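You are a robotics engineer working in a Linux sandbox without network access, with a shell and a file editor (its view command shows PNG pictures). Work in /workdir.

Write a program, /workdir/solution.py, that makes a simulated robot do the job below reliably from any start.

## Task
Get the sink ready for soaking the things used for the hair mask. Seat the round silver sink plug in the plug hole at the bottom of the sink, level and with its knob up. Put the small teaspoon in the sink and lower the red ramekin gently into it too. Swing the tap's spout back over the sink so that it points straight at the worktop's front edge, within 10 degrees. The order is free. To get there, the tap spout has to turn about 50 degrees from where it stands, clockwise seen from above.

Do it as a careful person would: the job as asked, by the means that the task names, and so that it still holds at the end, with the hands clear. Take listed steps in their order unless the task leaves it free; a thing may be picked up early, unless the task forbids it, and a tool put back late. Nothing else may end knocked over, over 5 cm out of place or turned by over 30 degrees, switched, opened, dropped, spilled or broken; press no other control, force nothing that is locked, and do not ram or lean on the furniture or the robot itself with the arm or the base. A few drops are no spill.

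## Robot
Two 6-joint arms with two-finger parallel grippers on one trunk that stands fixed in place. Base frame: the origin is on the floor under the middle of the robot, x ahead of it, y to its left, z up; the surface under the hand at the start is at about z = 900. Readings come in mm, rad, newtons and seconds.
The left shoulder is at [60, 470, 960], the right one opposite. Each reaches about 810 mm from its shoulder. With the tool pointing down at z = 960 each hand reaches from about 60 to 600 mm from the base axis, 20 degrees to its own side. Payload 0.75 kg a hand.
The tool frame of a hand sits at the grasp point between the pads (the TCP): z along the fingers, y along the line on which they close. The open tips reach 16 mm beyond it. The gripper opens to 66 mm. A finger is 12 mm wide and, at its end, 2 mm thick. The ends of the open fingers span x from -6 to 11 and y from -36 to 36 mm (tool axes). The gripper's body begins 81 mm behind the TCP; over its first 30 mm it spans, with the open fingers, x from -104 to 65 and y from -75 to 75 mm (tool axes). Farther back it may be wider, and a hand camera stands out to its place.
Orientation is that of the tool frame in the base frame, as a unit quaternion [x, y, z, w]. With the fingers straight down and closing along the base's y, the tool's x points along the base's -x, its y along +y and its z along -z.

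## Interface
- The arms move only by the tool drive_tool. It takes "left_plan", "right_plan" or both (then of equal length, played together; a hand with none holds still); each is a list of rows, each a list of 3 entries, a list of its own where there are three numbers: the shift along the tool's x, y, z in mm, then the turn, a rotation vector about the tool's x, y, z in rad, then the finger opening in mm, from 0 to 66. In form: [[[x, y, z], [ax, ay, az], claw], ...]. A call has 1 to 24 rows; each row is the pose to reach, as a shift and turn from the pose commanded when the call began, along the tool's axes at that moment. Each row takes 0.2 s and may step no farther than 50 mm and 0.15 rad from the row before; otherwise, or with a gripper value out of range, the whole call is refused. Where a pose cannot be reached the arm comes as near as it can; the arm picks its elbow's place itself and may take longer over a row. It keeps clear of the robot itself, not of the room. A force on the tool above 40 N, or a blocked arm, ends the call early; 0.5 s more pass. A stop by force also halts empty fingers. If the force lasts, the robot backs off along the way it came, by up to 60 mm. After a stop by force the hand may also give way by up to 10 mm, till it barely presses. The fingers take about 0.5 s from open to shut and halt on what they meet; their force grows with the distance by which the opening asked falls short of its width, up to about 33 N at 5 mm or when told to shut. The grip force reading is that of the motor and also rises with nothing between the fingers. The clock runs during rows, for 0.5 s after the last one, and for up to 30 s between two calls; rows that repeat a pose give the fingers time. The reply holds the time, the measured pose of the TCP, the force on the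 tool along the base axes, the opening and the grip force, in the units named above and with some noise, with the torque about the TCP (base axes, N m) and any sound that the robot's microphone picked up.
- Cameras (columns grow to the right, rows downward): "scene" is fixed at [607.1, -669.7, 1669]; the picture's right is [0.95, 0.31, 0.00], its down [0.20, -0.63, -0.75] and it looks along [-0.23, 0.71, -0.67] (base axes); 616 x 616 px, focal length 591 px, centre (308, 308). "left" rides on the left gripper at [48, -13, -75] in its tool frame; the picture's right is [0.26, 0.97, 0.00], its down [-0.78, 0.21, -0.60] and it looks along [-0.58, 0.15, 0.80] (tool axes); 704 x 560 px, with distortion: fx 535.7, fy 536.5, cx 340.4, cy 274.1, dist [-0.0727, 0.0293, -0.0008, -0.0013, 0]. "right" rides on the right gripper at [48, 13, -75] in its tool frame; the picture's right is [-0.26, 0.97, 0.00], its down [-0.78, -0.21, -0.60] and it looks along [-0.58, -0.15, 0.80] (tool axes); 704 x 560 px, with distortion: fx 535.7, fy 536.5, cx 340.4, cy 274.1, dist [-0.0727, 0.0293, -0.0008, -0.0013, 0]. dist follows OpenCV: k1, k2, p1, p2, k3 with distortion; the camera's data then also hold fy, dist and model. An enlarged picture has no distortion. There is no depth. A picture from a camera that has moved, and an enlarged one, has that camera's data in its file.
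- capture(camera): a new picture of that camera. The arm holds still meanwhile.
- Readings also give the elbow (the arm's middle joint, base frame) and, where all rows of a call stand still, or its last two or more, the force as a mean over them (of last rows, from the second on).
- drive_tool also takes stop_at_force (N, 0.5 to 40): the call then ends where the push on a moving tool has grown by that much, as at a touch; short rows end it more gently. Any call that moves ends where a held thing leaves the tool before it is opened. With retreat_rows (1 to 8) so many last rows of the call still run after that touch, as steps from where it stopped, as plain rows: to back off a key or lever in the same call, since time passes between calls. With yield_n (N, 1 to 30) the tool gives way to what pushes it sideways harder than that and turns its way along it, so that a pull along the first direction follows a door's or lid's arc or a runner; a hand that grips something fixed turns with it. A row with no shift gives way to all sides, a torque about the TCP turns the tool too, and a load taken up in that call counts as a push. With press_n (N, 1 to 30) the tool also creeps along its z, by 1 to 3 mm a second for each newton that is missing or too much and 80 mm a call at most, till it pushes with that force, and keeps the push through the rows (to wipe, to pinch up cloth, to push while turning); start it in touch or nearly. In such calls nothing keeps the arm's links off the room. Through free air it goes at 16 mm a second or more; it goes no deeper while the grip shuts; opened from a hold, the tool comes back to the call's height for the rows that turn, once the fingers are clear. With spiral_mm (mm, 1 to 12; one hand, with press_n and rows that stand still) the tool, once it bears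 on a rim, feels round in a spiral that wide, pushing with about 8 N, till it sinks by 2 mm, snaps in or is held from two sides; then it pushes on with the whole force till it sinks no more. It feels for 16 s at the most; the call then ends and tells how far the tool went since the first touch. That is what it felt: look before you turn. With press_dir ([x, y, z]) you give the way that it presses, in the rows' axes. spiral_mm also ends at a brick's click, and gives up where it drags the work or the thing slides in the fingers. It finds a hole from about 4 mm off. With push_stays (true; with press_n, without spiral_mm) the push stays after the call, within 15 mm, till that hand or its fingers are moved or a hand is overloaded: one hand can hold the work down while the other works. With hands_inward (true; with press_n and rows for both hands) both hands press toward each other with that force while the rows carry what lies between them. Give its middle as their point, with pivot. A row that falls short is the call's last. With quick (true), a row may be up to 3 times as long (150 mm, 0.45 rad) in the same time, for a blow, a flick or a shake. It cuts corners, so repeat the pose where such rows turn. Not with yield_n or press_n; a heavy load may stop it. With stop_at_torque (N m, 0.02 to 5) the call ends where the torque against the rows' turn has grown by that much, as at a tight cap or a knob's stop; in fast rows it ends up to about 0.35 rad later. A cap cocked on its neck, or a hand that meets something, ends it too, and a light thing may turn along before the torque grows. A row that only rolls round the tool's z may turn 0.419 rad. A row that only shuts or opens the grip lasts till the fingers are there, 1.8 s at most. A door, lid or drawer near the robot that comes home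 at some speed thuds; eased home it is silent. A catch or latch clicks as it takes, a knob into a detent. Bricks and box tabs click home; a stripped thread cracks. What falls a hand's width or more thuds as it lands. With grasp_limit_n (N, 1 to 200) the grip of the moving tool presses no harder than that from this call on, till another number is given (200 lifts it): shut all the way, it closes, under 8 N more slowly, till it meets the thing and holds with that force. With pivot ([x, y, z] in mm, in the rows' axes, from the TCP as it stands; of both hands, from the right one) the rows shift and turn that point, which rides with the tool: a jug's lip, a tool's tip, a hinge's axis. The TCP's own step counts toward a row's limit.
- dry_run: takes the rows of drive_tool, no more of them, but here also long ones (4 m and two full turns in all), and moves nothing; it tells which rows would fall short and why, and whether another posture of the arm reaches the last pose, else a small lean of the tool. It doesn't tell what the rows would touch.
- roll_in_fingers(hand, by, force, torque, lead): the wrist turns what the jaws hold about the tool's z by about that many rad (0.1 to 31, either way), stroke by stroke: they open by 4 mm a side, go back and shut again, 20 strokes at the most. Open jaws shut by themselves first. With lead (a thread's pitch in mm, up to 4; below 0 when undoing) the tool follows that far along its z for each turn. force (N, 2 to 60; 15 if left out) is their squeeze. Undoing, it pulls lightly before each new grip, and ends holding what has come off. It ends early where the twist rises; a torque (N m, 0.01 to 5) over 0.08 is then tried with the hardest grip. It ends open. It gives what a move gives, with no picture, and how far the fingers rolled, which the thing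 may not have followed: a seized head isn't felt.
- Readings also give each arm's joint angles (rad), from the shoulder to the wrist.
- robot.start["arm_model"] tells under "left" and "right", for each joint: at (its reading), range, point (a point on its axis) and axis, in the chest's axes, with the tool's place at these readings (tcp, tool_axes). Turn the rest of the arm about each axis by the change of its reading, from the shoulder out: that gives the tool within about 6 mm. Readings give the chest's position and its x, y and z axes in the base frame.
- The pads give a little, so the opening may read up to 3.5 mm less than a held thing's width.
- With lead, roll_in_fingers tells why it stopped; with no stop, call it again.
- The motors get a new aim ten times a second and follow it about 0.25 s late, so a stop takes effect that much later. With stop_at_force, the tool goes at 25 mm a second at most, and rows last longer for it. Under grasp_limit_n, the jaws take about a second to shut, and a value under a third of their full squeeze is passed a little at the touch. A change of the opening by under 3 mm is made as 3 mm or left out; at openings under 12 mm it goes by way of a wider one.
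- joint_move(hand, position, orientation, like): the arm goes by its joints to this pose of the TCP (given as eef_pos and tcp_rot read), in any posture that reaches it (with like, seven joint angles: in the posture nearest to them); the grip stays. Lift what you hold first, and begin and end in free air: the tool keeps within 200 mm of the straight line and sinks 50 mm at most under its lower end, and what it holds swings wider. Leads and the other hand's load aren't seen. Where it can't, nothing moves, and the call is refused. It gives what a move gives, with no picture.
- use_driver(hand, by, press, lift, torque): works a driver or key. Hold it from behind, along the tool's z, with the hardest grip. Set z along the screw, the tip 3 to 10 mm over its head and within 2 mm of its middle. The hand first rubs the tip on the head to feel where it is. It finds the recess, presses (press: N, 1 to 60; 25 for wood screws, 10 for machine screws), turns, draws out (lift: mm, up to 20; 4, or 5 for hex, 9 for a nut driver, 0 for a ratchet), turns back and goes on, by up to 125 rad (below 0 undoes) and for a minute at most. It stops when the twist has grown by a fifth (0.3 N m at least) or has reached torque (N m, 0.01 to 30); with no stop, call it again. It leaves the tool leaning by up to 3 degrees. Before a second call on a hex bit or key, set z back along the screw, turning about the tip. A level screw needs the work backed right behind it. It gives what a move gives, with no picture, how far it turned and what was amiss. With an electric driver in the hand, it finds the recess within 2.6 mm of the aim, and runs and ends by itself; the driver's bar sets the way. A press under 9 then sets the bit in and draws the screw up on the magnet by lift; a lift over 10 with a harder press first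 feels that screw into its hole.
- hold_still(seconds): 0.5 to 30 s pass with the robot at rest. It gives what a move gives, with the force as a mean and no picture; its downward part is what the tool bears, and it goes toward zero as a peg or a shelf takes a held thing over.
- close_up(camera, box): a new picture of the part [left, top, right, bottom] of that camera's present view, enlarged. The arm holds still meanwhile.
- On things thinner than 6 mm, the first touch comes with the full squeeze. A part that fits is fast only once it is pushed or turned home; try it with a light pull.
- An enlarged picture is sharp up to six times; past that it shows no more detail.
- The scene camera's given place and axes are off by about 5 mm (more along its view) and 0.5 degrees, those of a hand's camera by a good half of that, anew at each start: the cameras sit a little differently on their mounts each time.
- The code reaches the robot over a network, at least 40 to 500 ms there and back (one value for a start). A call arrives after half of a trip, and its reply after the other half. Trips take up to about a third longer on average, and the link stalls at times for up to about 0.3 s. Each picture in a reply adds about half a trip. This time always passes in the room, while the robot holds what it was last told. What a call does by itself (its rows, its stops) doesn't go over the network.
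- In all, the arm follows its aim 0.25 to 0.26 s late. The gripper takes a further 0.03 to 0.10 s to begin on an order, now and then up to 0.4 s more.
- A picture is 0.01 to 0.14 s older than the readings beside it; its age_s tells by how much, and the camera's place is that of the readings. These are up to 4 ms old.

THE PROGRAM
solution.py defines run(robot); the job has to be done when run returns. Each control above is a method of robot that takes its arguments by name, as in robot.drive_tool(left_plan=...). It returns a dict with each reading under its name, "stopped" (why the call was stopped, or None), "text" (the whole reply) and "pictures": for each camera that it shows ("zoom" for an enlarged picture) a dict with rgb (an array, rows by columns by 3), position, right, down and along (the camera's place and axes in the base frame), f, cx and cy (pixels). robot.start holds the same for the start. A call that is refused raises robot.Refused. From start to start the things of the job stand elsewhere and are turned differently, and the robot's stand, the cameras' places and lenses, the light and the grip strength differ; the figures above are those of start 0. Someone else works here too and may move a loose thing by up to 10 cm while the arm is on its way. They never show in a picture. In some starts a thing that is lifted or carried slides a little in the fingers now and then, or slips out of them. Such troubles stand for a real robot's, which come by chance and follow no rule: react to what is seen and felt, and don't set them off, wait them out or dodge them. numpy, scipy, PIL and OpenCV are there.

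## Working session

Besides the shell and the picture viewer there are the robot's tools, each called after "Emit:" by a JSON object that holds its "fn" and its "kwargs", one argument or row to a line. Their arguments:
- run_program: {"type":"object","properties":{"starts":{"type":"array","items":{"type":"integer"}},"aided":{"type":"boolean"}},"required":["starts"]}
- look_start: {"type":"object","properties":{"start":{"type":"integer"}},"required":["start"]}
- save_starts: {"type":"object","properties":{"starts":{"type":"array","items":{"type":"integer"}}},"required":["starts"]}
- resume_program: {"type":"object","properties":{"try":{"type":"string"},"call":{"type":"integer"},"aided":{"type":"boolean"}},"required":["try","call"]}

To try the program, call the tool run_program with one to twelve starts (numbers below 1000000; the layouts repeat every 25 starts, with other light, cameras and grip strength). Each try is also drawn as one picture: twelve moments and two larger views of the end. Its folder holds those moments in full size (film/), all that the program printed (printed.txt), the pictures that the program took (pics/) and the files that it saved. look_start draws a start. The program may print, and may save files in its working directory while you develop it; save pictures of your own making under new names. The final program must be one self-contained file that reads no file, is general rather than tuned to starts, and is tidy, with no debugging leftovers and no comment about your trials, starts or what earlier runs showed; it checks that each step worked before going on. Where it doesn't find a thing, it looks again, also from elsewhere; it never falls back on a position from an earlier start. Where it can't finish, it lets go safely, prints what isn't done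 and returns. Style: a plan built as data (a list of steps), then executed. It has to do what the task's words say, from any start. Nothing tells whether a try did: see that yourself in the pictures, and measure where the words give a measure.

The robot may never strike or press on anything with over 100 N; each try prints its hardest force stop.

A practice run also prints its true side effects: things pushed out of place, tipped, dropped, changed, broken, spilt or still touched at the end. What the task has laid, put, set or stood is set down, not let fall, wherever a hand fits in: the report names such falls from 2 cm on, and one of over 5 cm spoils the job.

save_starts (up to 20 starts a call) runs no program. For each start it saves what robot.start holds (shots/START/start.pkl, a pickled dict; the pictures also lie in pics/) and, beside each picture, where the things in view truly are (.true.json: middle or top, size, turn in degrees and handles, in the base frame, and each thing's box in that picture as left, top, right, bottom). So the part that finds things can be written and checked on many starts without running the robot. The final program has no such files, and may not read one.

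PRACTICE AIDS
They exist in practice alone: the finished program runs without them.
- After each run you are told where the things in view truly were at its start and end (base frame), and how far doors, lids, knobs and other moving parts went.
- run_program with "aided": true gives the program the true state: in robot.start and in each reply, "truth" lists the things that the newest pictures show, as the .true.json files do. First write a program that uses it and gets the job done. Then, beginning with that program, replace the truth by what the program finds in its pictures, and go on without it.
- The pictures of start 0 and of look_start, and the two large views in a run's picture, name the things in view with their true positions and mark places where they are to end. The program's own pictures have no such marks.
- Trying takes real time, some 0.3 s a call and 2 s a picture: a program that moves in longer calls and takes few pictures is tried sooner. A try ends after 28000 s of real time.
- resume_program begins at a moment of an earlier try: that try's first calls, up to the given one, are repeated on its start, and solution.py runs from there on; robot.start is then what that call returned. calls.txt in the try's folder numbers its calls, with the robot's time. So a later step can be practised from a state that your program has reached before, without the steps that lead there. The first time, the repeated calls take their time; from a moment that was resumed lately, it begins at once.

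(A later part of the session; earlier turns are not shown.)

View /workdir/runs/018_start13/film.png

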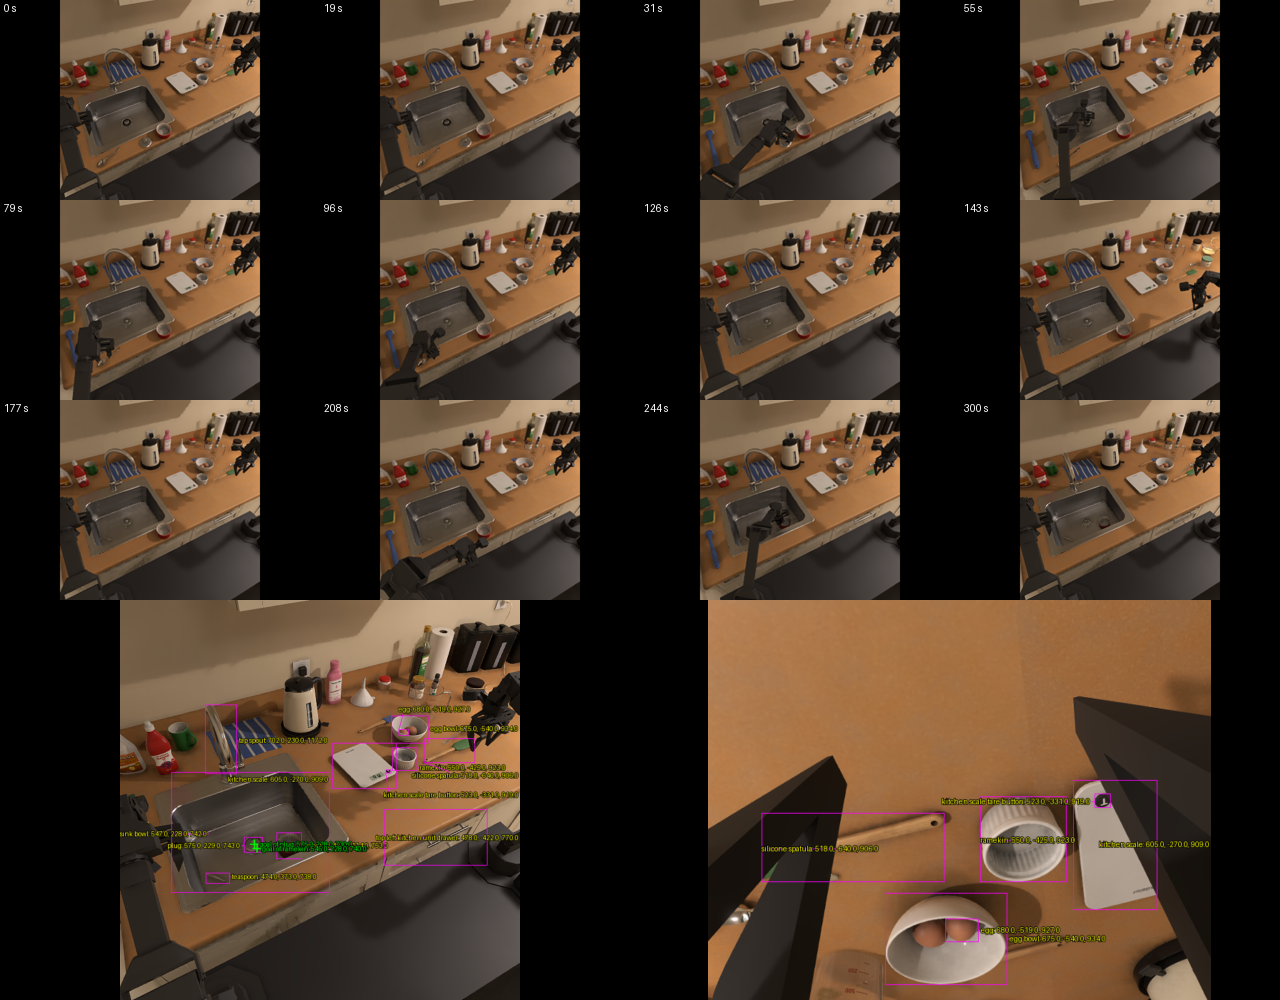

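```bash
cd /workdir; wc -l dev/main.py; sed -n 1,300p dev/main.py
```

```text
1035 dev/main.py
"""Get the sink ready for soaking: plug in its hole, teaspoon and red ramekin in the
sink, spout pointing at the worktop's front edge.

Things are found by laying their outlines over the edges in a picture. The hand
cameras measure them relative to the fingers, and touch tells when they are set down.
Lengths are in mm and angles in rad. A pose is [x, y, z, tilt x, tilt y, yaw].
"""
import itertools
from dataclasses import dataclass

import cv2
import numpy as np
from scipy.spatial.transform import Rotation

rad = np.radians
UP = np.array([0.0, 0.0, 1.0])

WORKTOP_Z = 900.0
TRAVEL_Z = WORKTOP_Z + 90       # the empty hand passes over everything on the worktop
OPEN = 66.0
HAND_LENGTH = 200.0             # from the wrist to the TCP
LINK_LENGTH = 303.0             # of the upper arm and of the forearm
WRIST_REACH = 572.0             # from the shoulder, with the elbow still bent
MAX_LEAN = 1.28                 # of the upper arm from upright, short of the shoulder's stop
WRIST_BEND = (0.25, 2.1)         # a straight wrist would flip over

# The sink, measured from its plug hole: x towards the tap, y to the left.
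SINK_DEPTH = 170.0
FLANGE = (-255, 250, -265, 265)
BOWL = (-213, 153, -225, 225)
FLOOR = (-205, 145, -217, 217)
FRONT_EDGE = -350.0
TAP_PIVOT = np.array([205.0, 0.0, 410.0])   # on the tap's axis, as high as the spout is gripped
SPOUT_RADIUS = 190.0
SPOUT_WIDTH = (12, 30)          # the openings that tell a good hold
SPOUT_TURN = rad(50)            # as the task gives it

PLUG_SEATED = 4.5               # a plug farther than this from the hole's middle is set again
PLUG_CREEP = 2.4                # how far the soft wrist carries the plug outward while pressing it down
SPOUT_STRAIGHT = rad(6)
ALL_ROUND = rad(np.arange(0, 360, 4))
SCALES = (0.92, 0.96, 1, 1.04, 1.08)    # a round thing may be this much nearer or farther than thought

# The gripper in its tool frame: the edges of the fingertips (x, z) and the hull of its body.
NEAR_FINGER = [(19.7, -14.4), (8.8, 16.5), (0.1, 16.5), (-1.7, 0.5)]
FAR_FINGER = [(-4.7, 2.4), (-1.0, 17.0), (8.4, 16.5), (14.6, -4.0)]
FINGER_PARTS = [
    [(-2, 0, 18), (10, 0, 18), (10, 4, 18), (-2, 4, 18),
     (33, 0, -45), (-14, 0, -45), (-14, 26, -45), (30, 20, -45)],
    [(33, 1, -45), (29, 1, -40), (29, 30, -40), (10, 30, -40), (10, 1, -40)],
]
HULL = np.array([(x, s * y, z) for s in (-1, 1) for x, y, z in [
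    (4, 37, 16), (-15, 55, -50), (30, 55, -50), (-20, 75, -81), (35, 75, -81), (67, 25, -80),
    (-104, 22, -95), (-120, 22, -130), (-85, 22, -148), (-30, 30, -200), (30, 30, -200)]], float)


class Setback(Exception):
    """A move or a check failed; the step may be tried again."""


class Slipped(Setback):
    """The held thing left the fingers."""


# ---------------------------------------------------------------- geometry

def about_z(angle):
    return Rotation.from_rotvec(angle * UP).as_matrix()


def pointing(yaw, tilt=0.0):
    """The tool's axes: fingers down, then raised by tilt towards the heading yaw."""
    return about_z(yaw) @ Rotation.from_rotvec([0, -tilt, 0]).as_matrix() @ np.diag([-1.0, 1.0, -1.0])


def wrap(angle):
    return (angle + np.pi) % (2 * np.pi) - np.pi


def bearing(vector):
    return np.arctan2(vector[1], vector[0])


def apart(a, b):
    """The distance seen from above."""
    return float(np.hypot(a[0] - b[0], a[1] - b[1]))


def level_pose(point, yaw=0.0):
    return np.r_[point, 0.0, 0.0, yaw]


def at_height(point, z):
    return np.array([point[0], point[1], z])


def outline(points, count, closed=False, girth=0.0):
    """Rows of point, tangent and sideways offset, spaced evenly along a polyline."""
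    points = np.array(points, float)
    if closed:
        points = np.vstack([points, points[:1]])
    along = np.r_[0, np.cumsum(np.linalg.norm(np.diff(points, axis=0), axis=1))]

    def at(s):
        return np.stack([np.interp(s, along, column) for column in points.T], 1)

    s = (np.arange(count) + 0.5) / count * along[-1]
    tangent = at(s + 1) - at(s - 1)
    tangent /= np.linalg.norm(tangent, axis=1, keepdims=True)
    return np.c_[at(s), tangent, np.full(count, girth)]


def ring(radius, z, count):
    a = np.linspace(0, 2 * np.pi, 120, endpoint=False)
    return outline(np.c_[radius * np.cos(a), radius * np.sin(a), np.full(len(a), z)], count, True)


def frame(box, z, count):
    x0, x1, y0, y1 = box
    return outline([(x0, y0, z), (x1, y0, z), (x1, y1, z), (x0, y1, z)], count, True)


SINK_OUTLINE = np.vstack([frame(FLANGE, SINK_DEPTH + 2, 100), frame(BOWL, SINK_DEPTH + 2, 80)])
DRAIN_RIM = ring(45.5, 0.5, 70)
DRAIN_OUTLINE = np.vstack([DRAIN_RIM, ring(31, 0, 50), ring(20.5, 1.5, 40)])
SPOON_SIDE = np.array([(-70, 1.5, 2.5), (-67, 4.2, 2.5), (-42, 4.3, 3.5), (-12, 3, 7.5), (10, 2, 11),
                       (23, 2.3, 10), (27, 5, 10), (33, 11.5, 9.5), (45, 14.7, 9), (59, 11.5, 9),
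                       (66.5, 6.8, 10.5), (70, 2.3, 11)])
SPOON_OUTLINE = outline(np.vstack([SPOON_SIDE, SPOON_SIDE[::-1] * [1, -1, 1]]), 110, True)
SPOUT_AXIS = np.array([(0, 0, -130)]
                      + [(95 - 95 * np.cos(a), 0, 25 + 95 * np.sin(a)) for a in np.linspace(0, np.pi, 25)]
                      + [(SPOUT_RADIUS, 0, -25)])
SPOUT_OUTLINE = np.vstack([outline(SPOUT_AXIS, 70, girth=girth) for girth in (-10.3, 10.3)]
                          + [outline([(SPOUT_RADIUS, -9, -25), (SPOUT_RADIUS, 9, -25)], 6)])


@dataclass(frozen=True, eq=False)
class Thing:
    name: str
    outline: np.ndarray     # what is matched in a picture, from the middle of its foot
    contour: np.ndarray     # its most marked, nearly flat part, for the wide search
    footprint: tuple        # circles (x, radius) that cover it
    height: float
    grip_point: tuple       # where the thing's foot lies from the fingertips, for a level left hand
    grip_width: tuple       # the openings that tell a good hold
    grip_gap: float         # the opening just before the grip
    hover: float            # how far before the grip the hand takes its close look
    press: float = 0.0      # how far the hand pushes on once it has set it down
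    leeway: float = 2.5     # how far the fingers may be off to the side there
    tilts: tuple = (0, 7, 14, 20)   # of the tool when taking it, in degrees, the best first
    spot: tuple = (0, 0)    # its place in the sink, if that is free
    is_round: bool = True
    is_red: bool = False


PLUG = Thing("plug", np.vstack([ring(34, 3.5, 70), ring(27.5, 6, 30), ring(9.5, 23.5, 30)]),
             ring(34, 3.5, 60), ((0, 34),), 27, (0, 0, -13), (15, 24), OPEN, 32, press=7, tilts=(20, 26))
SPOON = Thing("teaspoon", SPOON_OUTLINE, SPOON_OUTLINE[::2], ((-60, 12), (-25, 12), (15, 12), (50, 22)),
              14, (2, 0, 0), (2.5, 12), 24, 32, spot=(-75, 125), is_round=False)
RAMEKIN = Thing("red ramekin", ring(42.5, 45, 80), ring(42.5, 45, 60), ((0, 45),), 46, (0, -42, -21),
                (2.5, 12), 44, 42, leeway=7, spot=(-90, -115), is_red=True)


# ---------------------------------------------------------------- pictures

def best_of(findings):
    """The (pose, match) that matches best."""
    return max(findings, key=lambda finding: finding[1])


def sample(image, uv):
    uv = uv.astype(np.float32)
    return cv2.remap(image, uv[..., 0], uv[..., 1], cv2.INTER_LINEAR)


def edge_map(rgb):
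    """Thin edges as vectors at twice their normal's angle, so that their polarity drops out."""
    image = cv2.GaussianBlur(np.log(rgb.astype(np.float32) + 25), (0, 0), 1.0)
    gx, gy = cv2.Sobel(image, -1, 1, 0) / 8, cv2.Sobel(image, -1, 0, 1) / 8
    a, b = (gx * gx - gy * gy).sum(2), 2 * (gx * gy).sum(2)
    energy, angle = np.hypot(a, b), 0.5 * np.arctan2(b, a)
    grid = np.dstack(np.meshgrid(np.arange(rgb.shape[1]), np.arange(rgb.shape[0])))
    step = np.dstack([np.cos(angle), np.sin(angle)])
    crest = (energy >= sample(energy, grid + step)) & (energy >= sample(energy, grid - step))
    weight = crest / (energy + 8 * np.median(energy) + 1e-4)
    return np.dstack([a * weight, b * weight]).astype(np.float32)


def edge_field(edges, clear, blur):
    """Edges widened by blur, with the mask of what can be seen as a third layer."""
    field = cv2.GaussianBlur(edges * clear[..., None], (0, 0), blur) * (2.5 * blur)
    field *= (clear / np.maximum(np.hypot(field[..., 0], field[..., 1]), 1))[..., None]
    return np.dstack([field, clear]).astype(np.float32)


class View:
    """A picture with its camera."""

    def __init__(self, picture):
        self.rgb = np.ascontiguousarray(picture["rgb"])
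        self.eye = np.array(picture["position"], float)
        axes = np.array([picture["right"], picture["down"], picture["along"]], float).T
        self.axes = Rotation.from_matrix(axes).as_matrix()
        self.focal = np.array([picture["f"], picture.get("fy") or picture["f"]], float)
        self.centre = np.array([picture["cx"], picture["cy"]], float) - 0.5
        self.dist = np.zeros(5) if picture.get("dist") is None else np.array(picture["dist"], float)
        self.clear = np.ones(self.rgb.shape[:2], np.float32)
        self.edges, self.fields = None, {}

    def project(self, points):
        q = (points - self.eye) @ self.axes
        x, y = (np.clip(q[..., k] / np.maximum(q[..., 2], 1.0), -2, 2) for k in (0, 1))
        k1, k2, p1, p2, k3 = self.dist
        r2 = x * x + y * y
        gain = 1 + r2 * (k1 + r2 * (k2 + r2 * k3))
        u = x * gain + 2 * p1 * x * y + p2 * (r2 + 2 * x * x)
        v = y * gain + 2 * p2 * x * y + p1 * (r2 + 2 * y * y)
        return np.stack([u, v], -1) * self.focal + self.centre

    def hide(self, points):
        """Leave out the part of the picture that these points span."""
        cv2.fillConvexPoly(self.clear, cv2.convexHull(self.project(points).astype(np.int32)), 0)
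        self.fields = {}

    def trace(self, shape, poses):
        """The pixels and normals of an outline, for each pose."""
        turn = Rotation.from_rotvec(poses[:, 3:] * [1, 1, 0]) * Rotation.from_rotvec(poses[:, 3:] * UP)
        turn = turn.as_matrix().transpose(0, 2, 1)
        points = shape[:, :3] @ turn + poses[:, None, :3]
        uv = self.project(points)
        normal = (self.project(points + shape[:, 3:6] @ turn) - uv)[..., ::-1] * [1, -1]
        normal /= np.linalg.norm(normal, axis=2, keepdims=True) + 1e-9
        depth = np.maximum((points - self.eye) @ self.axes[:, 2], 1)
        return uv + normal * (shape[:, 6] * self.focal[0] / depth)[..., None], normal

    def match(self, shape, poses, blur, least=0.45):
        """How well the edges bear out each pose, up to 1; least is the share that should show."""
        if self.edges is None:
            self.edges = edge_map(self.rgb)
        if blur not in self.fields:
            self.fields[blur] = edge_field(self.edges, self.clear, blur)
        uv, n = self.trace(shape, poses)
        f = sample(self.fields[blur], uv)
        hit = f[..., 0] * (n[..., 0] ** 2 - n[..., 1] ** 2) + f[..., 1] * 2 * n[..., 0] * n[..., 1]
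        return hit.mean(1) / np.maximum(f[..., 2].mean(1), least)

    def fit(self, shape, pose, spread, least=0.45):
        """The best pose nearby and its match; spread is (across, along the sight line, tilt, yaw)."""
        rng = np.random.default_rng(0)
        basis = np.eye(6)
        basis[:3, :3] = np.linalg.svd((pose[:3] + shape[:, 2].mean() * UP - self.eye)[None])[2][[1, 2, 0]]
        spread = np.array(spread, float)[[0, 0, 1, 2, 2, 3]] + 1e-6
        mean, cov = np.zeros(6), np.diag(spread ** 2)
        for blur in (5, 5, 3, 3, 3, 2, 2, 2, 1.2, 1.2, 1.2, 1.2):
            tries = mean + rng.standard_normal((300, 6)) @ np.linalg.cholesky(cov).T
            value = self.match(shape, pose + tries @ basis, blur, least)
            best = tries[np.argsort(0.004 * ((tries / spread) ** 2).sum(1) - value)[:30]]
            cov = 0.35 * cov + 0.65 * (best - mean).T @ (best - mean) / len(best)
            mean = best.mean(0)
        pose = pose + mean @ basis
        return pose, float(self.match(shape, pose[None], 2, least)[0])

    def search(self, shape, middle, half, yaws, scales, count, step=1.25, least=0.6):
        """The likeliest level poses of a flat outline within half (x, y) of middle."""
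        height = shape[:, 2].mean()
        rim = int((np.hypot(shape[:, 0], shape[:, 1]).max() * max(scales) + 3) / step) + 1
        xs, ys = (middle[k] + step * np.arange(-int(half[k] / step) - rim, int(half[k] / step) + rim + 1)
                  for k in (0, 1))
        plane = np.dstack(np.meshgrid(xs, ys) + (np.full((len(ys), len(xs)), middle[2] + height),))
        uv = self.project(plane)
        clear = cv2.erode((sample(self.clear, uv) > 0.99).astype(np.float32), np.ones((5, 5)))
        shrink = step * self.focal[0] / np.linalg.norm(middle - self.eye)
        above = sample(cv2.GaussianBlur(self.rgb, (0, 0), max(shrink / 3, 0.3)), uv)
        layers = cv2.split(edge_field(edge_map(above), clear, 1.5))
        rows, columns = len(ys) - 2 * rim, len(xs) - 2 * rim
        best, choice = np.full((rows, columns), -1.0), np.ones((rows, columns, 2))
        for yaw, scale in itertools.product(yaws, scales):
            turn = about_z(yaw)[:2, :2].T
            cells = np.round(shape[:, :2] @ turn * scale / step).astype(int) + rim
            hit, seen = np.zeros((2, rows, columns), np.float32)
            for (i, j), angle in zip(cells, 2 * bearing((shape[:, 3:5] @ turn).T)):
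                a, b, shown = (layer[j:j + rows, i:i + columns] for layer in layers)
                hit -= a * np.float32(np.cos(angle)) + b * np.float32(np.sin(angle))
                seen += shown
            value = hit / np.maximum(seen, least * len(shape))
            choice[value > best] = yaw, scale
            best = np.maximum(best, value)
        poses = []
        for _ in range(count):
            j, i = np.unravel_index(best.argmax(), best.shape)
            yaw, scale = choice[j, i]
            point = self.eye + (plane[j + rim, i + rim] - self.eye) / scale
            poses.append(level_pose(point - height * UP, yaw))
            cv2.circle(best, (int(i), int(j)), 8, -1, -1)
        return poses

    def redness(self, pose):
        """The share of a ramekin's outer wall, as it would stand at pose, that shows red."""
        wall = np.vstack([ring(r, z, 40) for r, z in ((44, 44), (44, 36), (43, 24), (42, 12))])
        colour = sample(self.rgb, self.trace(wall, pose[None])[0])[0].astype(float)
```

```bash
cd /workdir; sed -n 300,600p dev/main.py
```

```text
        colour = sample(self.rgb, self.trace(wall, pose[None])[0])[0].astype(float)
        return float(np.mean(colour[:, 0] > 2.3 * colour[:, 1] + 5))

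    def find(self, thing, middle, half, yaws=ALL_ROUND):
        """The best pose of a thing within half (x, y) of middle, and its match."""
        if thing.is_round:
            guesses = self.search(thing.contour, middle, half, (0,), SCALES, 3)
            spread = (1.5, 4, 0.03, 0)
        else:
            guesses = self.search(thing.contour, middle, half, yaws, (1,), 3, least=0.5)
            spread = (2, 2, 0.03, 0.03)
        fits = (self.fit(thing.outline, guess, spread) for guess in guesses)
        return best_of((pose, 0.0 if thing.is_red and self.redness(pose) < 0.1 else value) for pose, value in fits)

    def find_part(self, thing, middle, half):
        """The same for a round thing that shows only in part, and so cannot tell its distance."""
        guesses = self.search(thing.contour, middle, half, (0,), (1,), 3)
        return best_of(self.fit(thing.outline, guess, (1.5, 1, 0.02, 0)) for guess in guesses)


# ---------------------------------------------------------------- one arm

class Hand:
    """An arm with its gripper and camera. `at` and `axes` are read; `aim` is commanded."""

    def __init__(self, robot, side):
        self.robot, self.side = robot, side
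        self.sign = 1 if side == "left" else -1
        self.shoulder = np.add(robot.start["chest position"], robot.start["arm_model"][side]["point"][1])
        self.read(robot.start)
        self.home = self.aim = (self.at, pointing(*self.attitude(self.at, self.axes)))
        self.gap = OPEN
        self.holding = False
        self.brightest, self.camera_shift, self.looks = 0, np.zeros(3), 0

    def read(self, reply):
        self.at = np.array(reply[f"{self.side}_eef_pos"], float)
        self.axes = Rotation.from_quat(reply[f"{self.side}_tcp_rot"]).as_matrix()
        self.force = np.array(reply[f"{self.side}_wrist_force"], float)
        self.opening = reply[f"{self.side}_opening"]

    def heading(self, point):
        return bearing(point - self.shoulder)

    def reaches(self, point, axes, stretch=0.0):
        """Whether the arm takes this pose with ease, or by stretching this much farther."""
        wrist = point - HAND_LENGTH * axes[:, 2] - self.shoulder
        span = np.linalg.norm(wrist)
        if span > WRIST_REACH + stretch:
            return False
        slope, fold = np.arccos(wrist[2] / span), np.arccos(span / (2 * LINK_LENGTH))
        bend = np.pi - np.arctan2(axes[:, 2] @ about_z(bearing(wrist))[:, 0], -axes[2, 2]) - slope - fold
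        margin = stretch / LINK_LENGTH
        return slope - fold <= MAX_LEAN + margin and WRIST_BEND[0] - margin <= bend <= WRIST_BEND[1] + margin

    def facing(self, point):
        """The tool's axes for holding something upright from the side."""
        options = [pointing(self.heading(point), rad(tilt)) for tilt in range(60, 83)]
        return next((axes for axes in options if self.reaches(point, axes)), options[-1])

    def attitude(self, point, axes):
        """The tool's heading, within half a turn of the arm's, and its tilt."""
        yaw = self.heading(point) + wrap(bearing(axes[:, 1]) - np.pi / 2 - self.heading(point))
        return np.array([yaw, np.arctan2(axes[:, 2] @ about_z(yaw)[:, 0], -axes[2, 2])])

    def within_reach(self, point, axes):
        """The point, drawn in level towards the shoulder as far as is needed."""
        inward = -about_z(self.heading(point))[:, 0]
        return next((p for p in (point + d * inward for d in range(0, 300, 5)) if self.reaches(p, axes, 12)), point)

    def drive(self, poses):
        """Pass through commanded poses, one a row."""
        for first in range(0, len(poses), 24):
            part = poses[first:first + 24]
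            origin, axes = self.aim
            rows = [[((point - origin) @ axes).tolist(),
                     Rotation.from_matrix(axes.T @ turned).as_rotvec().tolist(), self.gap]
                    for point, turned in part]
            reply = self.robot.drive_tool(**{f"{self.side}_plan": rows})
            self.read(reply)
            self.aim = part[-1]
            stop = reply["stopped"] or ("out of reach" in reply["text"] and "the arm fell short")
            if stop:
                self.aim = (self.at, self.axes)
                if "left the tool" not in stop:
                    raise Setback(stop)
                if self.holding:
                    self.holding = False
                    raise Slipped("it slipped out of the fingers")
                self.move(*poses[-1])
                return

    def move(self, point, axes=None, step=36.0):
        """Go straight to a pose, starting and ending softly."""
        axes = self.aim[1] if axes is None else axes
        if not self.reaches(point, axes, 32):
            raise Setback("the place is out of reach")
        origin, start = self.aim[0], self.attitude(*self.aim)
        turn = self.attitude(point, axes) - start
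        rows = max(np.linalg.norm(point - origin) / step, np.linalg.norm(turn) / 0.12)
        share = np.linspace(0, 1, int(np.ceil(1.5 * rows + 1e-6)) + 1)[1:]
        self.drive([(origin + s * (point - origin), pointing(*(start + s * turn)))
                    for s in share * share * (3 - 2 * share)])

    def nudge(self, shift, step=12.0):
        self.move(self.aim[0] + shift, step=step)

    def settle(self, point, across=1.5, height=2.5):
        """Work off what the soft joints leave between the tool and a point."""
        for _ in range(7):
            error = point - self.at
            if apart(point, self.at) <= across and abs(error[2]) <= height:
                return
            if np.linalg.norm(self.aim[0] - self.at) > 40:
                raise Setback("the hand is held up")
            self.nudge(0.8 * error * [1, 1, abs(error[2]) > height])

    def rise(self, z):
        """Go up till the tool reads this height."""
        for _ in range(5):
            if self.at[2] > z - 3:
                return
            self.move(self.within_reach(self.aim[0] + (z - self.at[2] + 3) * UP, self.aim[1]), step=14)

    def travel(self, point, axes):
        """Take the empty hand to a pose by way of the free air over the worktop."""
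        if apart(point, self.at) > 60:
            if self.at[2] < TRAVEL_Z - 15:
                self.move(self.within_reach(at_height(self.aim[0], TRAVEL_Z), self.aim[1]))
            if point[2] < TRAVEL_Z - 15:
                self.move(self.within_reach(at_height(point, TRAVEL_Z), axes), axes)
        self.move(point, axes)

    def steer_down(self, point):
        """Sink to a point in small steps, steering against the drift of the soft joints."""
        for _ in range(25):
            error = point - self.at
            if error[2] > -1.5 or self.force[2] > 15:
                return
            self.nudge(at_height(0.6 * error, max(error[2], -4)))

    def feel_down(self, expected, press=0.0):
        """Step down till the tool stalls at about this height, aim deeper by press, then ease off."""
        heights, free = [self.at[2]], []
        for _ in range(45):
            self.nudge(-2 * UP)
            heights.append(self.at[2])
            steps = 3 if self.at[2] < expected + 8 else 4
            pushing = self.force[2] > (np.median(free) + 7 if len(free) > 1 else 18)
            stalled = len(free) > 1 and len(heights) > steps and heights[-1 - steps] - heights[-1] < 1.6
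            if pushing or stalled or self.at[2] - self.aim[0][2] > 20:
                if press:
                    self.nudge(-press * UP - 1.5 * about_z(self.heading(self.at))[:, 0], step=3)
                self.move(self.at, self.axes)
                return
            if self.at[2] < expected - 20:
                break
            if heights[-2] - heights[-1] > 1.2:
                free.append(self.force[2])
        raise Setback("no support was felt")

    def set_gap(self, gap):
        self.gap = gap
        self.holding = self.holding and gap == 0
        self.drive([self.aim] * 3)

    def grip(self, widths):
        """Shut the fingers; let go again unless they halt between these widths."""
        before = self.gap
        self.set_gap(0.0)
        width = self.opening
        if not widths[0] <= width <= widths[1]:
            self.set_gap(before)
            raise Setback(f"the fingers shut to {width:.1f} mm")

    def look(self):
        """A picture from this hand, with the fingers masked and the camera placed by them."""
        view = View(self.robot.capture(camera=self.side)["pictures"][self.side])
        if self.opening > OPEN - 1 and self.looks < 6:
            self.calibrate(view)
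        view.eye = view.eye + self.axes @ self.camera_shift
        for part, sign in itertools.product(FINGER_PARTS, (-1, 1)):
            corners = (np.array(part) + [0, self.opening / 2 - 1, 0]) * [1, sign, 1]
            view.hide(self.at + corners @ self.axes.T)
        return view

    def calibrate(self, view):
        """Find how the camera sits on its mount from where the dark fingertips show."""
        self.looks += 1
        self.brightest = np.maximum(self.brightest, view.rgb.astype(np.float32).mean(2))
        light = cv2.GaussianBlur(np.log(self.brightest + 15), (0, 0), 1.0)
        tips = np.vstack([outline([(x, y * self.sign, z) for x, z in finger], 50)
                          for finger, y in ((NEAR_FINGER, -OPEN / 2), (FAR_FINGER, OPEN / 2))])
        points = self.at + tips[:, :3] @ self.axes.T
        outward = (view.project(points + tips[:, 3:6] @ self.axes.T) - view.project(points))[:, ::-1]
        outward *= [self.sign, -self.sign] / np.linalg.norm(outward, axis=1, keepdims=True)
        grid = np.array(list(itertools.product(range(-7, 8), range(-7, 8), range(-12, 13))))
        shift = np.zeros(3)
        for step, width in ((1.0, 4), (0.3, 2), (0.1, 1.5)):
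            shifts = shift + step * grid
            uv = view.project(points - (shifts @ self.axes.T)[:, None])
            contrast = sample(light, uv + width * outward) - sample(light, uv - width * outward)
            shift = shifts[np.tanh(contrast / 0.4).mean(1).argmax()]
        self.camera_shift = shift

    def viewpoint(self, point, distance, axes):
        """Where the TCP stands when the camera has the point between the fingers."""
        return point - axes @ [48 - 0.5 * distance, 0, distance - 75]


# ---------------------------------------------------------------- the sink

class Sink:
    def __init__(self, hole, yaw):
        self.hole, self.yaw = hole, yaw
        self.spout_angle = SPOUT_TURN

    def point(self, x, y, z=0.0):
        return self.hole + about_z(self.yaw) @ [x, y, z]

    def local(self, points):
        return (points - self.hole) @ about_z(self.yaw)

    def inside(self, points, box):
        """How far points lie inside a box, seen from above."""
        x, y = self.local(points)[..., 0], self.local(points)[..., 1]
        return np.minimum(np.minimum(x - box[0], box[1] - x), np.minimum(y - box[2], box[3] - y))

    def holds(self, pose):
        return pose[2] < WORKTOP_Z - SINK_DEPTH / 2 and self.inside(pose[:3], BOWL) > 0

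    def support(self, pose):
        """The point under a thing, on the sink's floor or on the worktop."""
        return at_height(pose, self.hole[2] if self.holds(pose) else WORKTOP_Z)

    def spout(self, angle, points):
        """Points of the spout when it stands this far anticlockwise from straight."""
        return self.point(*TAP_PIVOT) + points @ about_z(self.yaw + np.pi + angle).T

    def clearance(self, point, axes):
        """The gripper's least distance from the sink's walls, and from the spout on its way down."""
        hull = point + HULL @ axes.T
        walls = np.maximum(self.inside(hull, FLOOR), hull[:, 2] - WORKTOP_Z).min()
        spout = self.spout(self.spout_angle, SPOUT_AXIS)
        return min(walls, np.linalg.norm((hull[:, None] - spout)[..., :2], axis=2).min() - 30)


# ---------------------------------------------------------------- the job

class Job:
    def __init__(self, robot):
        self.robot = robot
        self.left, self.right = Hand(robot, "left"), Hand(robot, "right")
        self.sink = None
        self.seen = {}

    # -- finding

    def scene(self):
        return View(self.robot.capture(camera="scene")["pictures"]["scene"])

    def scene_close_up(self, scene, point, size):
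        """An enlarged scene picture, this many mm across, or None if the point is out of view."""
        uv, limits = scene.project(point), np.array(scene.rgb.shape[1::-1])
        half = min(size / 2 * scene.focal[0] / np.linalg.norm(point - scene.eye), limits.min() / 2)
        if np.any(np.abs(uv - limits / 2) > limits / 2 + half / 2):
            return None
        uv = np.clip(uv, half, limits - half)
        box = [int(c) for c in np.r_[uv - half, uv + half]]
        return View(self.robot.close_up(camera="scene", box=box)["pictures"]["zoom"])

    def look_at(self, hand, point, distance, tilts=(0, 10, 20, 30, 40)):
        """A picture of a point from the most upright pose that is free and within reach."""
        for farther, tilt, swing in itertools.product((0, 80, 160), tilts, (0, 30, -30, 60, -60)):
            axes = pointing(hand.heading(point) + rad(swing), rad(tilt))
            place = hand.viewpoint(point, distance + farther, axes)
            if hand.reaches(place, axes) and (self.sink is None or self.sink.clearance(place, axes) > 15):
                hand.travel(place, axes)
                return hand.look()
        raise Setback("there is no free place to look from")

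    def find_sink(self):
        """Find the sink by its rim, then the plug hole from close by."""
        middle, half = np.array([600.0, 200.0, WORKTOP_Z - SINK_DEPTH]), (250, 400)
        views = [self.scene] + [lambda y=y: self.look_at(self.left, np.array([480.0, y, WORKTOP_Z]), 360)
                                for y in (350, 200)]
        self.sink = None
        for take in views:
            view = take()
            guess = view.search(SINK_OUTLINE, middle, half, rad(np.arange(-20, 21, 2)), (1,), 1, step=4, least=0.4)[0]
            pose, value = view.fit(SINK_OUTLINE, guess, (4, 0.5, 0.002, 0.015), least=0.35)
            print(f"sink {pose.round(2)} {value:.2f}")
            if value > 0.35:
                self.sink = Sink(at_height(pose, middle[2]), pose[5])
                if self.find_hole():
                    return
                self.sink = None
        raise Setback("the sink was not found")

    def find_hole(self):
        """Close in on the plug hole, with the hand held as it will be for the plug."""
```

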